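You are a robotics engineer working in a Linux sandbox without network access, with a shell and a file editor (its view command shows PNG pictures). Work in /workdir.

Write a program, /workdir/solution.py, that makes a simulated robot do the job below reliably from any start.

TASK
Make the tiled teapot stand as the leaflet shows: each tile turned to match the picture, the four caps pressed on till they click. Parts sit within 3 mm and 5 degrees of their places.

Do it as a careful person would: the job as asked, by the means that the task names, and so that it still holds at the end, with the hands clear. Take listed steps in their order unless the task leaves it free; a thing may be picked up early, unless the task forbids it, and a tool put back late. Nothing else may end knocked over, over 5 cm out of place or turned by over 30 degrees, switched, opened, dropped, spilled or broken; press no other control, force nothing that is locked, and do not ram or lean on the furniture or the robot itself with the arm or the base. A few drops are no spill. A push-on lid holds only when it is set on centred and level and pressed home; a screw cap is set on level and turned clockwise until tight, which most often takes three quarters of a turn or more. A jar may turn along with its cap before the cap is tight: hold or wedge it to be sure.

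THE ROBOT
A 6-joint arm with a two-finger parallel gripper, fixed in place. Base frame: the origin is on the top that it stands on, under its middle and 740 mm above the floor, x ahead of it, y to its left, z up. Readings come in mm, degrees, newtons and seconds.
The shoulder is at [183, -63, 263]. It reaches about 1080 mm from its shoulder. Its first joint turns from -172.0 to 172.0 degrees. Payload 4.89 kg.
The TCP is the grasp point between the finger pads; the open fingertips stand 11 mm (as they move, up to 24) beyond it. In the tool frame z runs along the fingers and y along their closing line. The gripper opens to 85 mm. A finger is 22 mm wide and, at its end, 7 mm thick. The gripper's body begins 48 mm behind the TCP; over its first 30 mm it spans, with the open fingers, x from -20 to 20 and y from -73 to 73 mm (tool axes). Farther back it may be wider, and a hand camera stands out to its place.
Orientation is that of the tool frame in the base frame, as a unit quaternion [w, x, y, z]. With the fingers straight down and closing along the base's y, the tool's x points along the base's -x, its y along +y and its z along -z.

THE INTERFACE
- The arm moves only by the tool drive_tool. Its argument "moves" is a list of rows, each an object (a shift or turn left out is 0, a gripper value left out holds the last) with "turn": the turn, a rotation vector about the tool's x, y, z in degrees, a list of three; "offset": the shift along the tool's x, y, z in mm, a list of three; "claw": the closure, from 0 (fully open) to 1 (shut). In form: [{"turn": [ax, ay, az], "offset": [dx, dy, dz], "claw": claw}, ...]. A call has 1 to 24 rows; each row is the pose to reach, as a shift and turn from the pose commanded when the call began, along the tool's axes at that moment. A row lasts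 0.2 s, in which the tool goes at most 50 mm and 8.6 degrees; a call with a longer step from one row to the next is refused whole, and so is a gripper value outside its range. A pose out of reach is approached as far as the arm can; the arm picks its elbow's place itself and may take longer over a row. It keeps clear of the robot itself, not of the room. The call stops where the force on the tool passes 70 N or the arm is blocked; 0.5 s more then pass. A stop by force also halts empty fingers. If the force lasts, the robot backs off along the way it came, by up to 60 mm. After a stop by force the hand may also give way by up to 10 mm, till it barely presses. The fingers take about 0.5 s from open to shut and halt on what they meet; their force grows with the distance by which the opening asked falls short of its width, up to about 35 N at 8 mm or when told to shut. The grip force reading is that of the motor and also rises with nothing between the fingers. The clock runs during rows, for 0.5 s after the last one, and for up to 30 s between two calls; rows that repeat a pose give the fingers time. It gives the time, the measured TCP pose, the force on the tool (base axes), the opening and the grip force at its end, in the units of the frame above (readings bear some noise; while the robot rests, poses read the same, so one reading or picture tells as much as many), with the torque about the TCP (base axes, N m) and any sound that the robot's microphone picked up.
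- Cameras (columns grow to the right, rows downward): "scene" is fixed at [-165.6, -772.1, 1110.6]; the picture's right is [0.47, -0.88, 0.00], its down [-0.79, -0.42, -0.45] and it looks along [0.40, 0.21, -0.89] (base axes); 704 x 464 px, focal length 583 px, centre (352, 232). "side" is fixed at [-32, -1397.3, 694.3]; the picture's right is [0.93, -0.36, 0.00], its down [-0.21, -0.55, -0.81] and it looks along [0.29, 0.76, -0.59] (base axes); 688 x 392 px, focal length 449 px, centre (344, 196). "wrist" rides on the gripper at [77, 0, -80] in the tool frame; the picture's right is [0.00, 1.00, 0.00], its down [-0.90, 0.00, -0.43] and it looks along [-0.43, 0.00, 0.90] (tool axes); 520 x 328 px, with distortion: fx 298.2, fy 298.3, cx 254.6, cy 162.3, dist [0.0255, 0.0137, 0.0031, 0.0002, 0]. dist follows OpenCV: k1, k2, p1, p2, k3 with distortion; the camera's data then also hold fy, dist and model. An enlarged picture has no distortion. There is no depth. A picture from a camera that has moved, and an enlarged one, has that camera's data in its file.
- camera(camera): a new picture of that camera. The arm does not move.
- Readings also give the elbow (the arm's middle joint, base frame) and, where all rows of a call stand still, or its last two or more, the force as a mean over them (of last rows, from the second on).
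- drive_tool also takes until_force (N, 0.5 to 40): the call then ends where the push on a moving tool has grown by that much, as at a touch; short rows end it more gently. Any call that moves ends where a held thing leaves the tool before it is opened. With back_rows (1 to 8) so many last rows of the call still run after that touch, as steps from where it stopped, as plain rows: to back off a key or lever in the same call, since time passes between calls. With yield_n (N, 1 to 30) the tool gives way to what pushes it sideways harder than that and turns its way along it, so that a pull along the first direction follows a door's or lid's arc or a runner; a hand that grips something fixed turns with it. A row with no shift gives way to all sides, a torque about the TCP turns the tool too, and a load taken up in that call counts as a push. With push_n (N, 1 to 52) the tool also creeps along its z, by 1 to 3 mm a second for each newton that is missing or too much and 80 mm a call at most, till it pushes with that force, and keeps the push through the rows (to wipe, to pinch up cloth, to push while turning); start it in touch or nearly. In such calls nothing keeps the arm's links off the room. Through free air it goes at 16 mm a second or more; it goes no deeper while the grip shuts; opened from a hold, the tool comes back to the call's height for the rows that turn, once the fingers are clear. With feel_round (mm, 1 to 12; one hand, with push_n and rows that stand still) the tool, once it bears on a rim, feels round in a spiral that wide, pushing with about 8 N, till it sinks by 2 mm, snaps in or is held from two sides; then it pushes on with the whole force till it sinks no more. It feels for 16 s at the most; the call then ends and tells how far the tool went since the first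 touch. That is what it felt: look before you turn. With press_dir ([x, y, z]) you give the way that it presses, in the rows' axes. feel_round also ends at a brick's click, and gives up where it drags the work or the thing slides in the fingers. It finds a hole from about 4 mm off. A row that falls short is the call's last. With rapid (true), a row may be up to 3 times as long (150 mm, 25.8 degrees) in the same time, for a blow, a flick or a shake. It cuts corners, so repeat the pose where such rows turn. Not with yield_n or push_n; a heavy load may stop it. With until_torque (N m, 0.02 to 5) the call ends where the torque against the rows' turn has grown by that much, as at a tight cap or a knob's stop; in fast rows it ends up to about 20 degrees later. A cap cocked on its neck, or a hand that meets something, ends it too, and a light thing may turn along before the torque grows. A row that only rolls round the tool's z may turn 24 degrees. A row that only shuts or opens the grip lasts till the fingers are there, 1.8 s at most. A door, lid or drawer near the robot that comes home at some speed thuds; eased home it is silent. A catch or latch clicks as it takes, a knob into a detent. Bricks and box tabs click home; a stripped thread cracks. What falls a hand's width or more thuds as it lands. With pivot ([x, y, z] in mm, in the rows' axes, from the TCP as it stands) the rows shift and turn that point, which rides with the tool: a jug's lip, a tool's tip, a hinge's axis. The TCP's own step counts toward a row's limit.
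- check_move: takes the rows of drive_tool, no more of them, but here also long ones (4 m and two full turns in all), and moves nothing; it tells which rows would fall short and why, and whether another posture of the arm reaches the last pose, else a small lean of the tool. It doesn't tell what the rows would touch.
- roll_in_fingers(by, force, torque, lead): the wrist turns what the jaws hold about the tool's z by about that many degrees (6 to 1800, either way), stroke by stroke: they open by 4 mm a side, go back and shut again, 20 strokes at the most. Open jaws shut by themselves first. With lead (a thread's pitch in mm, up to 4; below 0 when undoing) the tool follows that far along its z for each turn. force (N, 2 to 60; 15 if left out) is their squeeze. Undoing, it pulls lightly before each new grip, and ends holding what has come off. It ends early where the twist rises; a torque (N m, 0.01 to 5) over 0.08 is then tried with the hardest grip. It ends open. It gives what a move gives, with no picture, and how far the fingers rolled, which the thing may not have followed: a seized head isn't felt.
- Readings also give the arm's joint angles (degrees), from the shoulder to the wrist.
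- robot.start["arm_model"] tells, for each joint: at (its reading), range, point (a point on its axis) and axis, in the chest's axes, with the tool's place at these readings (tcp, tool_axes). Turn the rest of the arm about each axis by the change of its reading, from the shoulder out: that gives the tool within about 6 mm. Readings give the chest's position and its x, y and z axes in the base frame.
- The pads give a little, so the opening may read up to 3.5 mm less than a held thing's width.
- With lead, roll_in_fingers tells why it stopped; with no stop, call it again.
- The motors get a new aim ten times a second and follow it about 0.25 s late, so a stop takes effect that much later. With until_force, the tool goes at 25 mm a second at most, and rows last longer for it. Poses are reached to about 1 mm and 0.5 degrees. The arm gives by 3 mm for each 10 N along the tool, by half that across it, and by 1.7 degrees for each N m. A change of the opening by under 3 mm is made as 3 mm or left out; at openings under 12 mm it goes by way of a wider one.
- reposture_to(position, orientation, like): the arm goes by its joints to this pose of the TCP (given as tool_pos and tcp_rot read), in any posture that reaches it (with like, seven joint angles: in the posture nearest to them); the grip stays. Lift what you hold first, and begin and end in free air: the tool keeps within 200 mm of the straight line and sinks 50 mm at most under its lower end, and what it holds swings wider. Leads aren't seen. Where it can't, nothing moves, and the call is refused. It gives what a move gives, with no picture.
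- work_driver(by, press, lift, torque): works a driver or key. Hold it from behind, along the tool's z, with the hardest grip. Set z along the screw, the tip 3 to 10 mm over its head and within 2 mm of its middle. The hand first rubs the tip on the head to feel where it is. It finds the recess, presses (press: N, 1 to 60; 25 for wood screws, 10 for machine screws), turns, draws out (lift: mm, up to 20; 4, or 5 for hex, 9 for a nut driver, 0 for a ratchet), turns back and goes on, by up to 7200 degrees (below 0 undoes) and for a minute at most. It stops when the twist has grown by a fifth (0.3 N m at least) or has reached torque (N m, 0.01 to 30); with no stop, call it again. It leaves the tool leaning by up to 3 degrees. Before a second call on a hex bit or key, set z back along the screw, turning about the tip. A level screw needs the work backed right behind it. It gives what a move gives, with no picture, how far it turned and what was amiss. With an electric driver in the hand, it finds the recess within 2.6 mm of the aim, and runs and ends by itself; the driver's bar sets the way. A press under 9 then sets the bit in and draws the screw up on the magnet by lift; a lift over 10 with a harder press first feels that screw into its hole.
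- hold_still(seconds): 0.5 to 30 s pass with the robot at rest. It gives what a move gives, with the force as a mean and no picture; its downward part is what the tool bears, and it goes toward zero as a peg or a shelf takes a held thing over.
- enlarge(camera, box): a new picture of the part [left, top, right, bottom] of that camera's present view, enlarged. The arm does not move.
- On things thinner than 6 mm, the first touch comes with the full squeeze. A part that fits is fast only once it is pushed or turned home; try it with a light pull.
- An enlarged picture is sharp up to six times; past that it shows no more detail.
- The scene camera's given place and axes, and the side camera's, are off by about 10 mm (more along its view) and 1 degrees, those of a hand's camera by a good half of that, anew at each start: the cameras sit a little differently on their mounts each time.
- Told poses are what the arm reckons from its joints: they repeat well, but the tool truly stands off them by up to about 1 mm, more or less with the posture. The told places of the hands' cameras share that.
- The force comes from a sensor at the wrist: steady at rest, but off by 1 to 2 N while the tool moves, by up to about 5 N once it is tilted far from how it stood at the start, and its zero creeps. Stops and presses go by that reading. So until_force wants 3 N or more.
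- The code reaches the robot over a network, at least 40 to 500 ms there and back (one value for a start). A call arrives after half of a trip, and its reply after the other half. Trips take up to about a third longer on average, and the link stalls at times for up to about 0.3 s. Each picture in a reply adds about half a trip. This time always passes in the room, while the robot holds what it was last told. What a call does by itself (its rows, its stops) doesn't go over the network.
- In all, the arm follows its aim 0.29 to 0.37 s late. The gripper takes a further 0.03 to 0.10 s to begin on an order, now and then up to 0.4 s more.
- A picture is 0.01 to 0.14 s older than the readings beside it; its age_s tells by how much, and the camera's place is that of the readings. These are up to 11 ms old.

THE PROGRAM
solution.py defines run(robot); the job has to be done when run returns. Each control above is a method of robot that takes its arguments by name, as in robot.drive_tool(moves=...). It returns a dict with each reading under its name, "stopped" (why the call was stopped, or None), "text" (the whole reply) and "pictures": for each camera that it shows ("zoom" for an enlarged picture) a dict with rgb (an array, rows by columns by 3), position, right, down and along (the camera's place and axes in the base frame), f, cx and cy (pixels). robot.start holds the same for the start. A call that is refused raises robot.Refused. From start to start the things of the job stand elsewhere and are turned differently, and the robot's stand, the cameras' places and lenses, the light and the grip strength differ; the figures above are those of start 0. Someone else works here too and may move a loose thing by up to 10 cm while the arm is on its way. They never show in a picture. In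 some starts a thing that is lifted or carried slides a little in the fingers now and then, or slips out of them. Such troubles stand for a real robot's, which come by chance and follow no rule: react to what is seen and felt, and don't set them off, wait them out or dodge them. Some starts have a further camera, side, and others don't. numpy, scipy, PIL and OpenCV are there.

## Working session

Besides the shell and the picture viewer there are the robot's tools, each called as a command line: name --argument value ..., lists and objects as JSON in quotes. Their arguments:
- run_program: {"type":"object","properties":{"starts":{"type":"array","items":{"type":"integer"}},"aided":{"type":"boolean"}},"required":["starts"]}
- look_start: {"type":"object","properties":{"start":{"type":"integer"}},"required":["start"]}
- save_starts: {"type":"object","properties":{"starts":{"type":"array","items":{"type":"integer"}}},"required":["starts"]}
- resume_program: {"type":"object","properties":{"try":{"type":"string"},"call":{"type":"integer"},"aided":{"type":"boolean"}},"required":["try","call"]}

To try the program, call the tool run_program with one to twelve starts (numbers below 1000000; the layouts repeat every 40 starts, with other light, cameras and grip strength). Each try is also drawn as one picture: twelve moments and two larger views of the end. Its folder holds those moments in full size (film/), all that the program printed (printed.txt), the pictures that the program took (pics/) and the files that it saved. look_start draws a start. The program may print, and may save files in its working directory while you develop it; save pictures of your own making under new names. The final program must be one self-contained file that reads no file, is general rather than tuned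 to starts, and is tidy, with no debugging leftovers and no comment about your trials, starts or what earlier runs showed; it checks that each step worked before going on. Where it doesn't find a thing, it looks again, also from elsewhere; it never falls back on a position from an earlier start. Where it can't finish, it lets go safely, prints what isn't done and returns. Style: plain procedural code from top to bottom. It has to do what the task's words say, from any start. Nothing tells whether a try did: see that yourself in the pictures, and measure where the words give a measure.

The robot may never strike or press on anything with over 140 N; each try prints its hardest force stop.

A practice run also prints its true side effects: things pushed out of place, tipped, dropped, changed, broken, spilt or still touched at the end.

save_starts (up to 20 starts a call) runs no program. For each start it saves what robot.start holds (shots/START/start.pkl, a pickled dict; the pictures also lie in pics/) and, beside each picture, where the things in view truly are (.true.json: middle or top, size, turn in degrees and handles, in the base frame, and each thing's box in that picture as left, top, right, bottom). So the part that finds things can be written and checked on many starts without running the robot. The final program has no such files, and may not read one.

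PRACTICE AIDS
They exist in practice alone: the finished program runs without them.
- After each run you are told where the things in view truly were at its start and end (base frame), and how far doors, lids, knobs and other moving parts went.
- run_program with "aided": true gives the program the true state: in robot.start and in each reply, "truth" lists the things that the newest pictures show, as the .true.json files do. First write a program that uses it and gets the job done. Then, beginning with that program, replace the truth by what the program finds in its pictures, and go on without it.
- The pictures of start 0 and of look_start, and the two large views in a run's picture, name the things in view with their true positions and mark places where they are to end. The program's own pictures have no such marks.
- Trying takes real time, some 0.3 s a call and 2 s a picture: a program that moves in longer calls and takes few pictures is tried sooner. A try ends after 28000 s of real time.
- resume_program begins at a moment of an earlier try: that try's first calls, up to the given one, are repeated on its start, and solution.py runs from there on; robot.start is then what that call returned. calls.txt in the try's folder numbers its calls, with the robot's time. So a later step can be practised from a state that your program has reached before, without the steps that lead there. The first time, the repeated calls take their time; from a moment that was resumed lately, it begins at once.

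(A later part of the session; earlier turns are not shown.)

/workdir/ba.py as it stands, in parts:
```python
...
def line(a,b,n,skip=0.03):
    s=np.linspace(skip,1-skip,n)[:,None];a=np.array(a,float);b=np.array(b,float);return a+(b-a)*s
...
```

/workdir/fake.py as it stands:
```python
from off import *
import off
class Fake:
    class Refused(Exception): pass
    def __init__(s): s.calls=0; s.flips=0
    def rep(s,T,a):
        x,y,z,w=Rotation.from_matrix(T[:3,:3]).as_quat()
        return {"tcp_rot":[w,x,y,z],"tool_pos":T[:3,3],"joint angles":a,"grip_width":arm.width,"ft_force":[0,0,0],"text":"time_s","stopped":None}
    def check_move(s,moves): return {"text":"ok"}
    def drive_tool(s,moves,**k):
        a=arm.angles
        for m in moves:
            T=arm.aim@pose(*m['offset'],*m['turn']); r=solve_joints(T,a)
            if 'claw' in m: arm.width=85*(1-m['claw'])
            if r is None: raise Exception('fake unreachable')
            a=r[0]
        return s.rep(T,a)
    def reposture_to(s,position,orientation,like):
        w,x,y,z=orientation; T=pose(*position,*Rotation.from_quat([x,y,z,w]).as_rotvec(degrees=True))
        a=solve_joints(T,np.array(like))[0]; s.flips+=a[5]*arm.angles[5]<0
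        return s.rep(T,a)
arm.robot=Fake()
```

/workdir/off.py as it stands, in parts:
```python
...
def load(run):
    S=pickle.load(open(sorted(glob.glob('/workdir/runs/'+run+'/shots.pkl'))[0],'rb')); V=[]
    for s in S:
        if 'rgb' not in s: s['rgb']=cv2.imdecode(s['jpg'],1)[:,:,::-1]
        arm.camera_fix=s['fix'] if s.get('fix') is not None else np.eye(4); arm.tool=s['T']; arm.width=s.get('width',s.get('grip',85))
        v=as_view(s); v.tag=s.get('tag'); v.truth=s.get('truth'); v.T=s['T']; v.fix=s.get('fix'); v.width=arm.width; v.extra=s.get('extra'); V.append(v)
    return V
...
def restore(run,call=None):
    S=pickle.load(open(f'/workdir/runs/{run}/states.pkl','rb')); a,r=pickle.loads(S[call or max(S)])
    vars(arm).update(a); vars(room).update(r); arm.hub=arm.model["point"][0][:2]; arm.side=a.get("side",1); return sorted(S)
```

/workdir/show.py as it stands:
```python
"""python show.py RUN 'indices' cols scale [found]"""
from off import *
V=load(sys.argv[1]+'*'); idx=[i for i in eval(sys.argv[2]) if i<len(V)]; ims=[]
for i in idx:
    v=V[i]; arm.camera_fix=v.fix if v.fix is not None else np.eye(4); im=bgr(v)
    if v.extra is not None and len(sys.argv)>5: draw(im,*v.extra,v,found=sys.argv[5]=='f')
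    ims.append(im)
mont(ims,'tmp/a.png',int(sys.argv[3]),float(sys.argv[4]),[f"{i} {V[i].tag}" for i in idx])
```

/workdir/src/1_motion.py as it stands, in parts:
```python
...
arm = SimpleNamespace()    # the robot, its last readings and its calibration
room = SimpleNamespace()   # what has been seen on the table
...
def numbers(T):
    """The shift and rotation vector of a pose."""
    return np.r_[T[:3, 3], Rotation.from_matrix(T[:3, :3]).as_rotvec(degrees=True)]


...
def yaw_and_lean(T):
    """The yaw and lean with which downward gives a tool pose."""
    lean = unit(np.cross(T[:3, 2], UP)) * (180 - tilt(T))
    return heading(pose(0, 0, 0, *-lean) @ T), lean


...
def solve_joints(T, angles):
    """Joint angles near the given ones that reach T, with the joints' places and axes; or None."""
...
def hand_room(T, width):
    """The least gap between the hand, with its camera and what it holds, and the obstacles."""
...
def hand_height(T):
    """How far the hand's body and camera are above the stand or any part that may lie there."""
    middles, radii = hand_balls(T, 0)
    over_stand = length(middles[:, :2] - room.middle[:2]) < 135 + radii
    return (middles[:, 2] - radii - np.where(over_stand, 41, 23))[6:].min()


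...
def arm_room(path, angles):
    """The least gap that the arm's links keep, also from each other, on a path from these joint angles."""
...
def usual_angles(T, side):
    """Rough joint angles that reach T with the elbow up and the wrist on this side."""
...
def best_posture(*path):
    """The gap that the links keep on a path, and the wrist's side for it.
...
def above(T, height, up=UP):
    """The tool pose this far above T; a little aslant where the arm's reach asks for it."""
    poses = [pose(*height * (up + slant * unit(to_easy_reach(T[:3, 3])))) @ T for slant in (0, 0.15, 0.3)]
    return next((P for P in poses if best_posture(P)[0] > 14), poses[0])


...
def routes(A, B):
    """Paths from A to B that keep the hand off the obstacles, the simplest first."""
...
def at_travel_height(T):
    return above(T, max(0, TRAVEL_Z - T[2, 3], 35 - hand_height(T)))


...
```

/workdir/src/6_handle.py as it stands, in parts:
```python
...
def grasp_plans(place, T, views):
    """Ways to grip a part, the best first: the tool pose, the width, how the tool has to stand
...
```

run_program --starts '[4,5,6,7,10,13]' --aided true

```text
start 4: the program ran to its end; ended at 1358 s after 946 calls; force stops 0; side effects: none; picture: runs/026_start4/film.png
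truly, at the start (base frame, mm): slate base middle [347.0, -540.0, 18.0], turned -98.0 degrees; flower tile middle [304.0, -381.0, 16.0], turned 80.0 degrees; border tile middle [220.0, -174.0, 16.0], turned -2.0 degrees; corner tile middle [458.0, -155.0, 13.0], turned -87.0 degrees; border tile middle [316.0, -200.0, 16.0], turned -173.0 degrees; corner tile middle [220.0, -260.0, 16.0], turned 2.0 degrees; border tile middle [392.0, -306.0, 16.0], turned -147.0 degrees; corner tile middle [302.0, -291.0, 16.0], turned 37.0 degrees; border tile middle [386.0, -186.0, 16.0], turned 10.0 degrees; corner tile middle [220.0, -346.0, 16.0], turned -178.0 degrees; frame rail middle [281.0, -825.0, 16.0], turned -93.0 degrees; frame rail middle [333.0, -827.0, 16.0], turned -93.0 degrees; frame rail middle [390.0, -830.0, 16.0], turned -93.0 degrees; frame rail middle [442.0, -832.0, 16.0], turned -93.0 degrees; corner cap middle [133.0, -722.0, 6.0], turned -16.0 degrees; corner cap middle [147.0, -984.0, 6.0], turned 25.0 degrees
truly, at the end (base frame, mm): 
A step failed: the rail is no longer where it was seen.
The stand is finished.

start 5: the program ran to its end; ended at 1725 s after 1143 calls; force stops 0; side effects: none; picture: runs/026_start5/film.png
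truly, at the start (base frame, mm): slate base middle [412.0, 89.0, 18.0], turned -38.0 degrees; flower tile middle [266.0, 219.0, 16.0], turned 17.0 degrees; border tile middle [66.0, 245.0, 16.0], turned 43.0 degrees; corner tile middle [258.0, 325.0, 16.0], turned -119.0 degrees; border tile middle [91.0, 344.0, 13.0], turned 131.0 degrees; corner tile middle [127.0, 184.0, 16.0], turned 47.0 degrees; border tile middle [367.0, 265.0, 16.0], turned -136.0 degrees; corner tile middle [156.0, 305.0, 16.0], turned -82.0 degrees; border tile middle [194.0, 372.0, 16.0], turned -43.0 degrees; corner tile middle [188.0, 123.0, 16.0], turned -133.0 degrees; frame rail middle [572.0, -199.0, 16.0], turned -44.0 degrees; frame rail middle [609.0, -162.0, 16.0], turned -44.0 degrees; frame rail middle [648.0, -121.0, 16.0], turned -44.0 degrees; frame rail middle [685.0, -84.0, 16.0], turned -44.0 degrees; corner cap middle [453.0, -152.0, 15.0], turned 81.0 degrees; corner cap middle [425.0, -287.0, 6.0], turned 130.0 degrees
truly, at the end (base frame, mm): slate base middle [411.0, 89.0, 18.0], turned -38.0 degrees; flower tile middle [411.0, 89.0, 21.0], turned -38.0 degrees; border tile middle [449.0, 59.0, 21.0], turned 52.0 degrees; corner tile middle [403.0, 156.0, 21.0], turned -128.0 degrees; border tile middle [441.0, 127.0, 21.0], turned 142.0 degrees; corner tile middle [479.0, 97.0, 21.0], turned 142.0 degrees; border tile middle [373.0, 119.0, 21.0], turned -128.0 degrees; corner tile middle [343.0, 81.0, 21.0], turned -38.0 degrees; border tile middle [382.0, 51.0, 21.0], turned -38.0 degrees; corner tile middle [420.0, 21.0, 21.0], turned 52.0 degrees; frame rail middle [476.0, 38.0, 21.0], turned -128.0 degrees; frame rail middle [346.0, 140.0, 21.0], turned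 -128.0 degrees; frame rail middle [462.0, 154.0, 21.0], turned -38.0 degrees; frame rail middle [361.0, 24.0, 21.0], turned -38.0 degrees; corner cap middle [526.0, 103.0, 35.0], turned -76.0 degrees; corner cap middle [425.0, -26.0, 35.0], turned -30.0 degrees
The stand is finished.

start 6: the program ran to its end; ended at 507 s after 334 calls; force stops 0; side effects: none; picture: runs/026_start6/film.png
truly, at the start (base frame, mm): slate base middle [291.0, -573.0, 18.0], turned -90.0 degrees; flower tile middle [265.0, -398.0, 14.0], turned 54.0 degrees; border tile middle [170.0, -174.0, 16.0], turned -2.0 degrees; corner tile middle [350.0, -260.0, 16.0], turned -92.0 degrees; border tile middle [315.0, -185.0, 16.0], turned -174.0 degrees; corner tile middle [170.0, -260.0, 16.0], turned 2.0 degrees; border tile middle [364.0, -325.0, 16.0], turned -93.0 degrees; corner tile middle [265.0, -314.0, 16.0], turned 54.0 degrees; border tile middle [406.0, -179.0, 14.0], turned 126.0 degrees; corner tile middle [170.0, -346.0, 16.0], turned -178.0 degrees; frame rail middle [213.0, -854.0, 16.0], turned -89.0 degrees; frame rail middle [265.0, -853.0, 16.0], turned -89.0 degrees; frame rail middle [322.0, -853.0, 16.0], turned -89.0 degrees; frame rail middle [374.0, -852.0, 16.0], turned -89.0 degrees; corner cap middle [79.0, -748.0, 6.0], turned 149.0 degrees; corner cap middle [27.0, -810.0, 6.0], turned 101.0 degrees
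truly, at the end (base frame, mm): slate base middle [291.0, -573.0, 18.0], turned -90.0 degrees; flower tile middle [291.0, -573.0, 21.0], turned 90.0 degrees; border tile middle [170.0, -174.0, 16.0], turned -2.0 degrees; corner tile middle [350.0, -260.0, 16.0], turned -92.0 degrees; border tile middle [315.0, -185.0, 16.0], turned -174.0 degrees; corner tile middle [170.0, -260.0, 16.0], turned 2.0 degrees; border tile middle [364.0, -325.0, 16.0], turned -93.0 degrees; corner tile middle [265.0, -314.0, 16.0], turned 54.0 degrees; border tile middle [406.0, -179.0, 14.0], turned 126.0 degrees; corner tile middle [170.0, -346.0, 16.0], turned -178.0 degrees; frame rail middle [292.0, -491.0, 21.0], turned 180.0 degrees; frame rail middle [290.0, -655.0, 21.0], turned 180.0 degrees; frame rail middle [322.0, -853.0, 16.0], turned -89.0 degrees; frame rail middle [374.0, -852.0, 16.0], turned -89.0 degrees; corner cap middle [79.0, -748.0, 6.0], turned 149.0 degrees; corner cap middle [27.0, -810.0, 6.0], turned 101.0 degrees
A step failed: the arm did not get there: stopped in row 7: the held thing left the tool; the commanded pose is now the measured one.
A step failed: the border tile is out of the hand's reach.
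A step failed: the border tile is out of the hand's reach.
A step failed: the border tile is out of the hand's reach.
A step failed: the border tile is out of the hand's reach.
A step failed: the border tile is out of the hand's reach.
A step failed: the border tile is out of the hand's reach.
A step failed: the border tile is out of the hand's reach.
A step failed: the border tile is out of the hand's reach.
Not done: border tile, border tile, border tile, border tile, corner tile, corner tile, corner tile, corner tile, rail, rail, cap, cap, cap, cap

start 7: the program ran to its end; ended at 681 s after 442 calls; force stops 0; side effects: none; picture: runs/026_start7/film.png
truly, at the start (base frame, mm): slate base middle [409.0, 25.0, 18.0], turned -46.0 degrees; flower tile middle [242.0, 168.0, 16.0], turned -113.0 degrees; border tile middle [66.0, 245.0, 16.0], turned 43.0 degrees; corner tile middle [297.0, 351.0, 14.0], turned -166.0 degrees; border tile middle [128.0, 336.0, 16.0], turned 155.0 degrees; corner tile middle [127.0, 184.0, 16.0], turned 47.0 degrees; border tile middle [331.0, 189.0, 13.0], turned -113.0 degrees; corner tile middle [191.0, 248.0, 16.0], turned 133.0 degrees; border tile middle [216.0, 412.0, 16.0], turned 118.0 degrees; corner tile middle [188.0, 123.0, 16.0], turned -133.0 degrees; frame rail middle [563.0, -191.0, 16.0], turned -44.0 degrees; frame rail middle [600.0, -154.0, 16.0], turned -44.0 degrees; frame rail middle [640.0, -113.0, 16.0], turned -44.0 degrees; frame rail middle [676.0, -76.0, 16.0], turned -44.0 degrees; corner cap middle [409.0, -226.0, 6.0], turned -1.0 degrees; corner cap middle [613.0, -306.0, 15.0], turned 139.0 degrees
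truly, at the end (base frame, mm): slate base middle [409.0, 25.0, 18.0], turned -46.0 degrees; flower tile middle [240.0, 167.0, 16.0], turned -113.0 degrees; border tile middle [66.0, 245.0, 16.0], turned 43.0 degrees; corner tile middle [297.0, 351.0, 14.0], turned -166.0 degrees; border tile middle [128.0, 336.0, 16.0], turned 155.0 degrees; corner tile middle [127.0, 184.0, 16.0], turned 47.0 degrees; border tile middle [331.0, 189.0, 13.0], turned -113.0 degrees; corner tile middle [191.0, 248.0, 16.0], turned 133.0 degrees; border tile middle [216.0, 412.0, 16.0], turned 118.0 degrees; corner tile middle [188.0, 123.0, 16.0], turned -133.0 degrees; frame rail middle [351.0, 83.0, 21.0], turned -136.0 degrees; frame rail middle [466.0, -34.0, 21.0], turned 44.0 degrees; frame rail middle [640.0, -113.0, 16.0], turned -44.0 degrees; frame rail middle [676.0, -76.0, 16.0], turned -44.0 degrees; corner cap middle [409.0, -226.0, 6.0], turned -1.0 degrees; corner cap middle [613.0, -306.0, 15.0], turned 139.0 degrees
A step failed: the flower tile did not come up cleanly.
A step failed: the flower tile did not come up cleanly.
A step failed: the flower tile did not come up cleanly.
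A step failed: the flower tile did not come up cleanly.
A step failed: the flower tile did not come up cleanly.
A step failed: the flower tile did not come up cleanly.
A step failed: the flower tile did not come up cleanly.
A step failed: the flower tile did not come up cleanly.
Not done: flower tile, border tile, border tile, border tile, border tile, corner tile, corner tile, corner tile, corner tile, rail, rail, cap, cap, cap, cap

start 10: the program ran to its end; ended at 1313 s after 850 calls; force stops 0; side effects: none; picture: runs/026_start10/film.png
truly, at the start (base frame, mm): slate base middle [341.0, -518.0, 18.0], turned -79.0 degrees; flower tile middle [254.0, -347.0, 14.0], turned -17.0 degrees; border tile middle [220.0, -124.0, 16.0], turned -2.0 degrees; corner tile middle [400.0, -211.0, 16.0], turned -92.0 degrees; border tile middle [310.0, -125.0, 16.0], turned -86.0 degrees; corner tile middle [220.0, -210.0, 16.0], turned 2.0 degrees; border tile middle [332.0, -330.0, 16.0], turned 78.0 degrees; corner tile middle [407.0, -297.0, 16.0], turned -119.0 degrees; border tile middle [428.0, -91.0, 16.0], turned -117.0 degrees; corner tile middle [108.0, -338.0, 7.0], turned 179.0 degrees; frame rail middle [261.0, -906.0, 16.0], turned -83.0 degrees; frame rail middle [312.0, -821.0, 16.0], turned -94.0 degrees; frame rail middle [369.0, -825.0, 16.0], turned -94.0 degrees; frame rail middle [421.0, -829.0, 16.0], turned -94.0 degrees; corner cap middle [256.0, -762.0, 15.0], turned -17.0 degrees; corner cap middle [112.0, -821.0, 6.0], turned 63.0 degrees
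truly, at the end (base frame, mm): slate base middle [341.0, -518.0, 18.0], turned -79.0 degrees; flower tile middle [340.0, -518.0, 21.0], turned 11.0 degrees; border tile middle [331.0, -471.0, 21.0], turned -169.0 degrees; corner tile middle [378.0, -461.0, 21.0], turned -169.0 degrees; border tile middle [387.0, -508.0, 21.0], turned 101.0 degrees; corner tile middle [302.0, -575.0, 21.0], turned 11.0 degrees; border tile middle [293.0, -527.0, 21.0], turned -79.0 degrees; corner tile middle [284.0, -480.0, 21.0], turned -79.0 degrees; border tile middle [350.0, -566.0, 21.0], turned 11.0 degrees; corner tile middle [397.0, -557.0, 21.0], turned 101.0 degrees; frame rail middle [356.0, -599.0, 21.0], turned 11.0 degrees; frame rail middle [324.0, -437.0, 21.0], turned 11.0 degrees; frame rail middle [421.0, -502.0, 21.0], turned -79.0 degrees; frame rail middle [260.0, -533.0, 21.0], turned -79.0 degrees; corner cap middle [437.0, -582.0, 35.0], turned -171.0 degrees; corner cap middle [244.0, -453.0, 35.0], turned -78.0 degrees
A step failed: the arm did not get there: stopped in row 10: the held thing left the tool; the commanded pose is now the measured one.
A step failed: the cap is no longer where it was seen.
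The stand is finished.

start 13: the program ran to its end; ended at 3402 s after 2497 calls; force stops 0; side effects: none; picture: runs/026_start13/film.png
truly, at the start (base frame, mm): slate base middle [285.0, -522.0, 18.0], turned -95.0 degrees; flower tile middle [316.0, -327.0, 16.0], turned 78.0 degrees; border tile middle [220.0, -174.0, 16.0], turned -2.0 degrees; corner tile middle [377.0, -175.0, 16.0], turned 92.0 degrees; border tile middle [303.0, -226.0, 16.0], turned -1.0 degrees; corner tile middle [220.0, -260.0, 16.0], turned 2.0 degrees; border tile middle [454.0, -388.0, 14.0], turned -81.0 degrees; corner tile middle [408.0, -274.0, 16.0], turned -178.0 degrees; border tile middle [456.0, -169.0, 14.0], turned 37.0 degrees; corner tile middle [220.0, -346.0, 16.0], turned -178.0 degrees; frame rail middle [260.0, -840.0, 16.0], turned -90.0 degrees; frame rail middle [312.0, -840.0, 16.0], turned -90.0 degrees; frame rail middle [369.0, -840.0, 16.0], turned -90.0 degrees; frame rail middle [421.0, -840.0, 16.0], turned -90.0 degrees; corner cap middle [91.0, -740.0, 6.0], turned -134.0 degrees; corner cap middle [216.0, -959.0, 15.0], turned -64.0 degrees
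truly, at the end (base frame, mm): slate base middle [285.0, -522.0, 18.0], turned -95.0 degrees; flower tile middle [285.0, -523.0, 21.0], turned 85.0 degrees; border tile middle [289.0, -475.0, 21.0], turned 175.0 degrees; corner tile middle [241.0, -470.0, 21.0], turned -95.0 degrees; border tile middle [281.0, -571.0, 21.0], turned -5.0 degrees; corner tile middle [233.0, -567.0, 21.0], turned -5.0 degrees; border tile middle [237.0, -518.0, 21.0], turned -95.0 degrees; corner tile middle [337.0, -478.0, 21.0], turned 175.0 degrees; border tile middle [333.0, -526.0, 21.0], turned 85.0 degrees; corner tile middle [329.0, -574.0, 21.0], turned 85.0 degrees; frame rail middle [292.0, -441.0, 21.0], turned -5.0 degrees; frame rail middle [278.0, -604.0, 21.0], turned -5.0 degrees; frame rail middle [367.0, -529.0, 21.0], turned -95.0 degrees; frame rail middle [203.0, -516.0, 21.0], turned -95.0 degrees; corner cap middle [210.0, -434.0, 35.0], turned 71.0 degrees; corner cap middle [34.0, -570.0, 6.0], turned -180.0 degrees
A step failed: the rail did not come up cleanly.
A step failed: no border tile could be turned the right way up.
A step failed: no border tile could be turned the right way up.
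A step failed: no cap could be turned the right way up.
A step failed: no cap could be turned the right way up.
A step failed: no cap could be turned the right way up.
A step failed: no cap could be turned the right way up.
A step failed: no cap could be turned the right way up.
A step failed: no cap could be turned the right way up.
A step failed: no cap could be turned the right way up.
A step failed: no cap could be turned the right way up.
Not done: cap
```

```bash
cd /workdir; ./lg 026_start6 330 420 170 | sed 's/| truth.*//' | head -40; grep 'check:' runs/026_start6/log.txt | tail -3; echo; ./lg 026_start7 330 420 170 | sed 's/| truth.*//' | head -30
```

```text
[ 330| 57] placed flower tile [-0.05 -0.46 -0.01] [-0.02 0.2 0.1 ] q 0.95
[ 330| 57] ===== border tile [ 0. 48.] call 206
[ 334| 58] examine border tile [ 169. -173.9 20. ] 0.94 [(0.67, 2)]
[ 337| 60] -> [ 169.6 -174.26 15.41] yaw -92.09 tilt 0.15 q 0.48 
[ 348| 61] examine border tile [ 169. -173.9 20. ] 0.94 [(0.89, 0), (0.64, 32)]
[ 362| 63] -> [ 169.47 -174.78 16.48] yaw -92.05 tilt 0.53 q 1.0 
[ 362| 63] plan cost 306.34 yaw 177.95 lean 30.0 stance [ 0. 30. 0.] False room 9.73
[ 362| 63] plan cost 307.26 yaw -2.05 lean 30.0 stance [ 0. -30. 0.] False room 9.73
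[ 362| 63] plan cost 311.64 yaw 177.95 lean 40.0 stance [ 0. 40. 0.] False room 14.43
[ 362| 63] plan cost 321.07 yaw 177.95 lean 50.0 stance [ 0. 50. 0.] False room 18.99
[ 362| 63] TROUBLE the border tile is out of the hand's reach
[ 362| 63] ===== border tile [ 0. 48.] call 223
[ 366| 64] examine border tile [ 169.47 -174.78 16.48] 2.0 [(0.75, 3), (0.65, 71)]
[ 370| 66] -> [ 169.47 -174.46 15.87] yaw -92.06 tilt 0.35 q 0.94 
[ 370| 66] plan cost 310.04 yaw 177.94 lean 30.0 stance [ 0. 30. 0.] False room 10.02
[ 370| 66] plan cost 310.97 yaw -2.06 lean 30.0 stance [ 0. -30. 0.] False room 10.02
[ 370| 66] plan cost 315.36 yaw 177.94 lean 40.0 stance [ 0. 40. 0.] False room 14.71
[ 370| 66] plan cost 325.07 yaw 177.94 lean 50.0 stance [ 0. 50. 0.] False room 19.27
[ 370| 66] TROUBLE the border tile is out of the hand's reach
[ 370| 66] ===== border tile [ 0. 48.] call 230
[ 374| 67] base check [-0.01 0.25 -0.01] 0.98
[ 385| 69] placed flower tile [ 0.18 -0.47 0.07] [0.04 0.09 0.1 ] q 0.94
[ 388| 70] examine border tile [ 169.47 -174.46 15.87] 2.0 [(0.91, 0), (0.85, 146), (0.64, 73)]
[ 391| 72] -> [ 169.42 -174.17 15.73] yaw -92.08 tilt 0.29 q 0.99 
[ 391| 72] plan cost 323.54 yaw 177.92 lean 30.0 stance [ 0. 30. 0.] False room 10.05
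[ 391| 72] plan cost 323.62 yaw -2.08 lean 30.0 stance [ 0. -30. 0.] False room 10.05
[ 391| 72] plan cost 328.85 yaw 177.92 lean 40.0 stance [ 0. 40. 0.] False room 14.73
[ 391| 72] plan cost 338.59 yaw 177.92 lean 50.0 stance [ 0. 50. 0.] False room 19.3
[ 391| 72] TROUBLE the border tile is out of the hand's reach
[ 391| 72] ===== border tile [ 0. 48.] call 247
[ 395| 73] base check [ 0.04 -0.17 -0.02] 0.99
[ 406| 75] placed flower tile [ 0.03 -0.63 0.28] [0.02 0.05 0.11] q 0.94
[ 410| 76] examine border tile [ 169.42 -174.17 15.73] 2.0 [(0.66, 2), (0.64, 73)]
[ 414| 78] -> [ 169.51 -174.56 16.1 ] yaw -92.06 tilt 0.26 q 0.85 
[ 414| 78] plan cost 309.33 yaw 177.94 lean 30.0 stance [ 0. 30. 0.] False room 9.95
[ 414| 78] plan cost 310.75 yaw -2.06 lean 30.0 stance [ 0. -30. 0.] False room 9.95
[ 414| 78] plan cost 314.64 yaw 177.94 lean 40.0 stance [ 0. 40. 0.] False room 14.64
[ 414| 78] plan cost 324.28 yaw 177.94 lean 50.0 stance [ 0. 50. 0.] False room 19.2
[ 414| 78] TROUBLE the border tile is out of the hand's reach
[ 414| 78] ===== border tile [ 0. 48.] call 264

[ 334| 56] examine flower tile [240.9 167.9 20. ] 0.84 [(0.84, 2)]
[ 336| 58] -> [242.85 167.86 16.77] yaw 67.06 tilt 0.13 q 0.95 
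[ 336| 58] plan cost 291.38 yaw -22.94 lean 20.0 stance [ 0. -20. 0.] False room 61.98
[ 348| 59] pregrasp [-0.46 -0.19 -0.44 -0.01 0.02 -0.05] 0.94
[ 353| 59] gripped 48.0 of 47.44 force [0.8 1. 0.4] [ 0.11 0.63 -0.01 0.15 -0.02 -0.12]
[ 355| 60] held [ 0.1 -0.13 -0.19] [-0.25 0.06 0.38] at [-0.45 0.06 21.39] q 0.41 w 48.0 
[ 355| 60] held [ -2.31 -16.82 -6.89] [-4.42 1.85 0.17] at [-4.62 1.85 21.18] q 0.23 w 48.0 
[ 361| 60] TROUBLE the flower tile did not come up cleanly
[ 361| 60] ===== flower tile [0. 0.] call 244
[ 374| 61] examine flower tile [242.85 167.86 16.77] 2.0 [(0.84, 2)]
[ 377| 63] -> [242.27 167.53 16.12] yaw 67.18 tilt 0.08 q 0.94 
[ 377| 63] plan cost 292.69 yaw -22.82 lean 20.0 stance [ 0. -20. 0.] False room 61.43
[ 389| 64] pregrasp [-0.3 -0.15 -0.06 0. 0.04 -0.03] 0.94
[ 394| 64] gripped 48.0 of 47.44 force [-0.3 1. -0.1] [ 0.04 0.3 -0.57 -0.12 -0.05 0.28]
[ 397| 65] held [-0.06 -0.11 0.06] [-0.24 0.03 0.08] at [-0.49 0.03 21.3 ] q 0.41 w 48.0 
[ 397| 65] held [ -1.57 -19.78 -6.96] [-5.71 1.83 0.63] at [-5.97 1.83 21.85] q 0.25 w 48.0 
[ 403| 65] TROUBLE the flower tile did not come up cleanly
[ 403| 65] ===== flower tile [0. 0.] call 265
[ 406| 66] base check [ 0.15 0.11 -0.05] 0.96
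[ 418| 69] examine flower tile [242.27 167.53 16.12] 2.0 [(0.81, 2)]
```

```bash
cd /workdir && grep -e ===== -e TROUBLE runs/026_start13/log.txt | cut -c1-90 | tr -s ' ' | tr '\n' ';'; echo; grep -e 'plan cost' -e 'set down' runs/026_start13/log.txt | tr -s ' ' | cut -c1-120 | sed -n '1,36p'
```

```text
[ 94| 24] ===== rail [ 0. -82.] call 73;[ 154| 35] TROUBLE the rail did not come up cleanly;[ 154| 35] ===== rail [ 0. -82.] call 105;[ 226| 44] ===== rail [ 0. 82.] call 148;[ 278| 53] ===== flower tile [0. 0.] call 187;[ 309| 61] ===== border tile [ 0. 48.] call 216;[ 483|103] TROUBLE no border tile could be turned the right way up;[ 483|103] ===== border tile [ 0. 48.] call 372;[ 655|145] TROUBLE no border tile could be turned the right way up;[ 655|145] ===== border tile [ 0. 48.] call 528;[ 725|157] ===== border tile [ -0. -48.] call 579;[ 814|173] ===== border tile [48. 0.] call 654;[ 853|181] ===== border tile [-48. 0.] call 687;[ 886|189] ===== corner tile [48. 48.] call 719;[ 929|198] ===== corner tile [-48. 48.] call 755;[ 978|207] ===== corner tile [-48. -48.] call 792;[1019|216] ===== corner tile [ 48. -48.] call 828;[1065|225] ===== rail [-82. 0.] call 865;[1130|237] ===== rail [82. 0.] call 916;[1203|249] ===== cap [82. 82.] call 968;[1252|257] ===== cap [-82. 82.] call 1003;[1305|265] ===== cap [-82. -82.] call 1038;[1358|273] ===== cap [ 82. -82.] call 1073;[1594|317] TROUBLE no cap could be turned the right way up;[1594|317] ===== cap [ 82. -82.] call 1241;[1843|362] TROUBLE no cap could be turned the right way up;[1843|362] ===== cap [ 82. -82.] call 1412;[2115|410] TROUBLE no cap could be turned the right way up;[2115|410] ===== cap [ 82. -82.] call 1595;[2374|458] TROUBLE no cap could be turned the right way up;[2374|458] ===== cap [ 82. -82.] call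 1776;[2627|505] TROUBLE no cap could be turned the right way up;[2627|505] ===== cap [ 82. -82.] call 1954;[2896|553] TROUBLE no cap could be turned the right way up;[2896|553] ===== cap [ 82. -82.] call 2136;[3150|600] TROUBLE no cap could be turned the right way up;[3150|600] ===== cap [ 82. -82.] call 2314;[3393|648] TROUBLE no cap could be turned the right way up;
[ 138| 33] plan cost 196.96 yaw 89.9 lean 0.0 stance [0. 0. 0.] True room 185.23
[ 160| 38] plan cost 193.97 yaw -89.85 lean 0.0 stance [0. 0. 0.] True room 200.28
[ 232| 47] plan cost 197.91 yaw 90.08 lean 0.0 stance [0. 0. 0.] True room 225.99
[ 282| 56] plan cost 170.05 yaw 168.2 lean 0.0 stance [0. 0. 0.] True room 110.69
[ 315| 64] plan cost 287.91 yaw 178.07 lean 20.0 stance [ 0. 20. 0.] False room 21.35
[ 337| 68] set down 0.39 [ 34.92 -570.01 6.94] 0.17
[ 347| 71] plan cost 174.74 yaw 88.21 lean 0.0 stance [0. 0. 0.] True room 267.79
[ 347| 71] plan cost 174.75 yaw -91.79 lean 0.0 stance [0. 0. 0.] True room 340.5
[ 347| 71] plan cost 267.85 yaw 178.21 lean 0.0 stance [0. 0. 0.] False room 313.42
[ 347| 71] plan cost 272.34 yaw -1.79 lean 0.0 stance [0. 0. 0.] False room 313.42
[ 347| 71] plan cost 274.74 yaw 88.21 lean 0.0 stance [0. 0. 0.] False room 267.79
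[ 347| 71] plan cost 274.75 yaw -91.79 lean 0.0 stance [0. 0. 0.] False room 340.5
[ 347| 71] plan cost 277.85 yaw 178.21 lean 10.0 stance [ 0. 10. 0.] False room 313.89
[ 366| 75] set down 0.39 [ 34.92 -569.64 7.05] 0.24
[ 375| 78] plan cost 174.1 yaw -91.83 lean 0.0 stance [0. 0. 0.] True room 340.38
[ 375| 78] plan cost 174.1 yaw 88.17 lean 0.0 stance [0. 0. 0.] True room 267.68
[ 375| 78] plan cost 267.85 yaw 178.17 lean 0.0 stance [0. 0. 0.] False room 313.31
[ 375| 78] plan cost 272.35 yaw -1.83 lean 0.0 stance [0. 0. 0.] False room 313.31
[ 375| 78] plan cost 274.1 yaw -91.83 lean 0.0 stance [0. 0. 0.] False room 340.38
[ 375| 78] plan cost 274.1 yaw 88.17 lean 0.0 stance [0. 0. 0.] False room 267.68
[ 375| 78] plan cost 277.85 yaw 178.17 lean 10.0 stance [ 0. 10. 0.] False room 313.79
[ 394| 82] set down 0.35 [ 34.79 -569.82 6.99] 0.19
[ 404| 85] plan cost 174.7 yaw -91.84 lean 0.0 stance [0. 0. 0.] True room 340.54
[ 404| 85] plan cost 174.7 yaw 88.16 lean 0.0 stance [0. 0. 0.] True room 267.82
[ 404| 85] plan cost 267.85 yaw 178.16 lean 0.0 stance [0. 0. 0.] False room 313.42
[ 404| 85] plan cost 272.35 yaw -1.84 lean 0.0 stance [0. 0. 0.] False room 313.42
[ 404| 85] plan cost 274.7 yaw -91.84 lean 0.0 stance [0. 0. 0.] False room 340.54
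[ 404| 85] plan cost 274.7 yaw 88.16 lean 0.0 stance [0. 0. 0.] False room 267.82
[ 404| 85] plan cost 277.85 yaw 178.16 lean 10.0 stance [ 0. 10. 0.] False room 313.91
[ 423| 89] set down 0.34 [ 34.79 -569.93 6.92] 0.02
[ 432| 92] plan cost 173.99 yaw -91.91 lean 0.0 stance [0. 0. 0.] True room 340.69
[ 432| 92] plan cost 173.99 yaw 88.09 lean 0.0 stance [0. 0. 0.] True room 268.01
[ 432| 92] plan cost 267.85 yaw 178.09 lean 0.0 stance [0. 0. 0.] False room 313.64
[ 432| 92] plan cost 272.35 yaw -1.91 lean 0.0 stance [0. 0. 0.] False room 313.64
[ 432| 92] plan cost 273.99 yaw -91.91 lean 0.0 stance [0. 0. 0.] False room 340.69
[ 432| 92] plan cost 273.99 yaw 88.09 lean 0.0 stance [0. 0. 0.] False room 268.01
```

```bash
cd /workdir && grep -v -e '  lies' -e bore runs/026_start13/log.txt | awk -F'[][|]' '$2+0>=337 && $2+0<=376' | tr -s ' ' | sed 's/| truth.*//' | cut -c1-170; echo; grep -v -e '  lies' -e bore runs/026_start13/log.txt | awk -F'[][|]' '$2+0>=1358 && $2+0<=1480' | tr -s ' ' | sed 's/| truth.*//' | cut -c1-150 | uniq | awk '!/plan cost/ || ++n%8==1' | head -50; python show.py 026_start7 '[57,58,59]' 3 1 m
```

```text
[ 337| 68] set down 0.39 [ 34.92 -570.01 6.94] 0.17
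[ 344| 69] examine border tile [ 34.92 -570.01 8. ] 1.5 [(0.92, 4)]
[ 347| 71] -> [ 34.86 -569.39 6.84] yaw -91.79 tilt 0.15 q 1.0 
[ 347| 71] plan cost 174.74 yaw 88.21 lean 0.0 stance [0. 0. 0.] True room 267.79
[ 347| 71] plan cost 174.75 yaw -91.79 lean 0.0 stance [0. 0. 0.] True room 340.5
[ 347| 71] plan cost 267.85 yaw 178.21 lean 0.0 stance [0. 0. 0.] False room 313.42
[ 347| 71] plan cost 272.34 yaw -1.79 lean 0.0 stance [0. 0. 0.] False room 313.42
[ 347| 71] plan cost 274.74 yaw 88.21 lean 0.0 stance [0. 0. 0.] False room 267.79
[ 347| 71] plan cost 274.75 yaw -91.79 lean 0.0 stance [0. 0. 0.] False room 340.5
[ 347| 71] plan cost 277.85 yaw 178.21 lean 10.0 stance [ 0. 10. 0.] False room 313.89
[ 349| 72] pregrasp [ 0.32 0.09 -0.05 -0.01 -0.02 0. ] 1.0
[ 354| 72] gripped 48.0 of 47.44 force [ 0.5 -0.3 -0.3] [ 0.32 -0.18 0.07 0.14 -0.25 0.18]
[ 356| 73] held [ 0.02 -0.18 -0.03] [-0.01 -0.03 -0.25] at [ 0.19 -0.03 18.46] q 1.0 w 48.0 
[ 361| 75] free spot [ 35.14 -569.27 0. ] 0.1 0.09 0.11
[ 366| 75] set down 0.39 [ 34.92 -569.64 7.05] 0.24
[ 372| 76] examine border tile [ 34.92 -569.64 8. ] 1.5 [(0.92, 4)]
[ 375| 78] -> [ 34.78 -569.29 6.74] yaw -91.83 tilt 0.09 q 0.99 
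[ 375| 78] plan cost 174.1 yaw -91.83 lean 0.0 stance [0. 0. 0.] True room 340.38
[ 375| 78] plan cost 174.1 yaw 88.17 lean 0.0 stance [0. 0. 0.] True room 267.68
[ 375| 78] plan cost 267.85 yaw 178.17 lean 0.0 stance [0. 0. 0.] False room 313.31
[ 375| 78] plan cost 272.35 yaw -1.83 lean 0.0 stance [0. 0. 0.] False room 313.31
[ 375| 78] plan cost 274.1 yaw -91.83 lean 0.0 stance [0. 0. 0.] False room 340.38
[ 375| 78] plan cost 274.1 yaw 88.17 lean 0.0 stance [0. 0. 0.] False room 267.68
[ 375| 78] plan cost 277.85 yaw 178.17 lean 10.0 stance [ 0. 10. 0.] False room 313.79

[1358|273] ===== cap [ 82. -82.] call 1073
[1362|273] anchor [ 1.93 -1.59 11.56 -0.02 -0.17 0.26]
[1363|274] examine cap [ 215.22 -963.75 9. ] 0.97 [(0.99, 0)]
[1379|277] -> [ 216.47 -958.52 15. ] yaw 0.0 tilt 0.0 q 0.88 
[1379|277] plan cost 341.52 yaw -120.0 lean 20.0 stance [ 0. 20. 0.] False room 319.82
[1394|278] pregrasp [ 0.12 -0.06 -0.37 0. 0. -0.1 ] 0.85
[1399|278] gripped 16.1 of 15.9 force [-0.8 -1.1 0.1] [0.09 0.38 0.1 0.02 0.23 0.05]
[1402|279] held [-0.03 0.27 -0.01] [ 0.3 -0.15 0.09] at [-2.06 -0.15 23.48] q 0.92 w 16.1 
[1410|281] free spot [ 35.14 -569.27 0. ] 0.1 0.1 0.13
[1416|281] set down -0.38 [ 35.05 -569.69 5.65] 0.2
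[1422|282] examine cap [ 35.05 -569.69 8. ] 1.5 [(0.99, 0)]
[1428|285] -> [ 34.97 -569.53 6. ] yaw 0.0 tilt 0.0 q 0.85 
[1428|285] plan cost 205.47 yaw 30.0 lean 0.0 stance [0. 0. 0.] True room 308.96
[1428|285] plan cost 207.0 yaw 90.0 lean 0.0 stance [0. 0. 0.] True room 268.02
[1428|285] plan cost 303.36 yaw -30.0 lean 0.0 stance [0. 0. 0.] False room 319.42
[1428|285] plan cost 305.56 yaw 120.0 lean 0.0 stance [0. 0. 0.] False room 278.99
[1428|285] plan cost 307.0 yaw -90.0 lean 0.0 stance [0. 0. 0.] False room 340.96
[1434|286] pregrasp [ 0.58 -0.09 -0.04 0.06 -0.02 0.16] 0.92
[1439|286] gripped 16.1 of 15.9 force [-0.3 -1.5 -0.3] [-0.04 -0.24 -0.2 -0.24 -0.15 -0.2 ]
[1441|287] held [ 0.02 -0.51 -0.01] [ 0.26 -0.11 -0.15] at [-0. -0.11 22.18] q 1.0 w 16.1 
[1444|288] free spot [ 35.14 -569.27 0. ] 0.1 0.1 0.12
[1449|288] set down 0.09 [ 35.02 -569.11 6.15] 0.41
[1454|289] examine cap [ 35.02 -569.11 8. ] 1.5 [(0.99, 0)]
[1461|292] -> [ 34.4 -568.67 6. ] yaw 0.0 tilt 0.0 q 0.83 
[1461|292] plan cost 202.23 yaw 120.0 lean 0.0 stance [0. 0. 0.] True room 278.14
[1461|292] plan cost 206.27 yaw -15.0 lean 0.0 stance [0. 0. 0.] True room 314.17
[1461|292] plan cost 207.31 yaw -135.0 lean 0.0 stance [0. 0. 0.] True room 325.56
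[1461|292] plan cost 302.81 yaw 135.0 lean 0.0 stance [0. 0. 0.] False room 291.15
[1461|292] plan cost 306.32 yaw -30.0 lean 0.0 stance [0. 0. 0.] False room 318.57
[1461|292] plan cost 307.37 yaw 30.0 lean 0.0 stance [0. 0. 0.] False room 308.11
[1465|293] pregrasp [ 0.24 -0.13 0.01 0.07 0.01 0.1 ] 0.92
[1470|293] gripped 16.1 of 15.9 force [-0.1 -1.3 -0.5] [ 0.01 0.51 -0.2 -0.03 0.07 0.23]
[1472|294] held [-0.06 0.16 -0.01] [ 0.03 -0.03 -0.03] at [ 0.36 -0.03 22.26] q 1.0 w 16.1 
[1475|295] free spot [ 35.14 -569.27 0. ] 0.1 0.11 0.14
[1480|295] set down 0.11 [ 35.34 -568.87 6.13] 0.2
```

View /workdir/tmp/a.png

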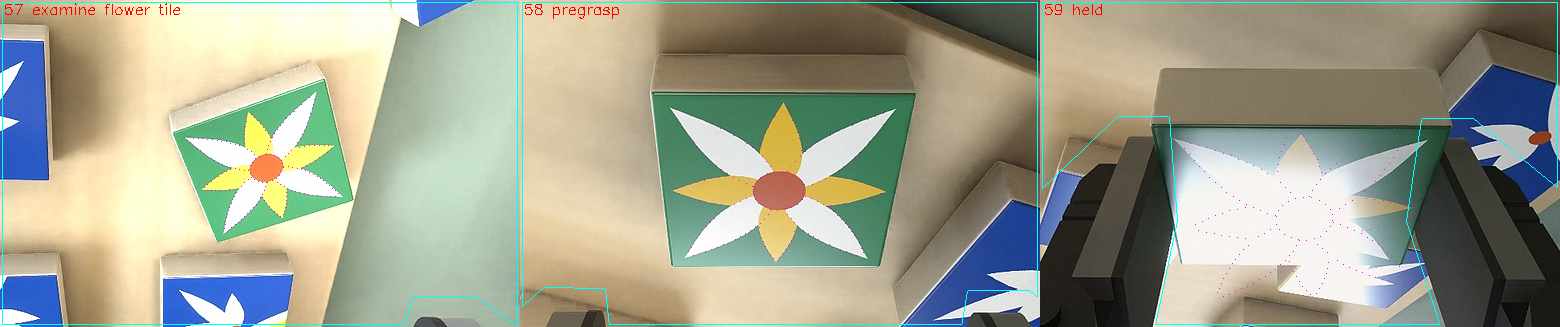

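```bash
cd /workdir && python show.py 026_start6 '[57,60,61,63]' 2 1.3 && cat > tmp/d1.py <<'E'
import sys; sys.path.insert(0,'/workdir')
from fake import *
V=load('026_start13'); restore('026_start13',216); arm.robot=Fake(); arm.reply={}; arm.held=None
S=pickle.load(open('runs/026_start13/shots.pkl','rb'))
arm.aim=S[70]['aim']; arm.tool=S[70]['T']; arm.width=85.; arm.angles=solve_joints(arm.aim,usual_angles(arm.aim,1))[0]
print(numbers(arm.aim),yaw_and_lean(arm.aim),arm.angles)
kind,T=V[70].extra; place=room.places[3]
for n,(g,w,st,d) in enumerate(grasp_plans(place,T,V[69:71])):
    A=above(g,45); end=at_travel_height(A); start=at_travel_height(arm.aim)
    print(A[:3,3],end[:3,3],hand_room(A,85),best_posture(end,*line(end,A,25),g),len(list(routes(start,end))), hand_height(A),hand_height(start), arm_room([arm.aim],arm.angles))
    r=next(routes(start,end),None)
    if r: print([round(arm_room([p],arm.angles),0) for p in r], arm_room(r+line(end,A,25)+[g],arm.angles))
    if n>2: break
E
python tmp/d1.py; sed -n '240,250p' runs/026_start13/calls.txt | cut -c1-200
```

```text
[  32.91 -620.89  135.32    3.03  179.97    0.  ] (np.float64(178.07404404713805), array([ 0., -0.,  0.])) [-104.96   29.54    0.    101.15  130.69   90.   -103.04]
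[   0|  0] plan cost 174.99 yaw 88.21 lean 0.0 stance [0. 0. 0.] True room 267.79
[  34.86 -569.39   68.63] [  34.86 -569.39   90.  ] 273.35298800547554 (np.float64(5.968323706309178), 1) 96 89.6290117771785 156.32223853151714 11.019858706188955
[np.float64(11.0), np.float64(10.0), np.float64(10.0), np.float64(9.0), np.float64(9.0), np.float64(8.0), np.float64(8.0), np.float64(8.0), np.float64(7.0), np.float64(7.0), np.float64(7.0), np.float64(6.0), np.float64(6.0)] 5.96280173106075
[   0|  0] plan cost 175.0 yaw -91.79 lean 0.0 stance [0. 0. 0.] True room 340.5
[  34.86 -569.39   68.63] [  34.86 -569.39   90.  ] 345.8981839897709 (np.float64(5.941230098888553), 1) 96 89.6290117771785 156.32223853151714 11.019858706188955
[np.float64(11.0), np.float64(10.0), np.float64(10.0), np.float64(9.0), np.float64(9.0), np.float64(8.0), np.float64(8.0), np.float64(8.0), np.float64(7.0), -inf, -inf, -inf, -inf] -inf
[   0|  0] plan cost 267.85 yaw 178.21 lean 0.0 stance [0. 0. 0.] False room 313.42
[  34.86 -569.39   68.63] [  34.86 -569.39   90.  ] 304.9416194825503 (np.float64(5.953896332618029), 1) 96 89.6290117771785 156.32223853151714 11.019858706188955
[np.float64(8.0), np.float64(6.0)] 5.953724807863779
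[   0|  0] plan cost 272.34 yaw -1.79 lean 0.0 stance [0. 0. 0.] False room 313.42
[  34.86 -569.39   68.63] [  34.86 -569.39   90.  ] 304.9416194825503 (np.float64(5.9556588566048845), 1) 96 89.6290117771785 156.32223853151714 11.019858706188955
[np.float64(11.0), np.float64(11.0), np.float64(10.0), np.float64(10.0), np.float64(10.0), np.float64(10.0), np.float64(9.0), np.float64(9.0), np.float64(9.0), np.float64(9.0), np.float64(9.0), np.float64(8.0), np.float64(8.0), np.float64(8.0), np.float64(8.0), np.float64(8.0), np.float64(8.0), np.float64(7.0), np.float64(7.0), np.float64(7.0), np.float64(7.0), np.float64(7.0), np.float64(6.0), np.float64(6.0), np.float64(6.0), np.float64(6.0)] 5.953587580144415
240 336.9 s drive_tool
241 338.3 s drive_tool
242 339.6 s drive_tool
243 339.8 s check_move
244 343.5 s drive_tool
245 343.6 s enlarge
246 343.9 s enlarge
247 344.1 s check_move
248 347.1 s drive_tool
249 347.1 s enlarge
250 347.7 s check_move
```

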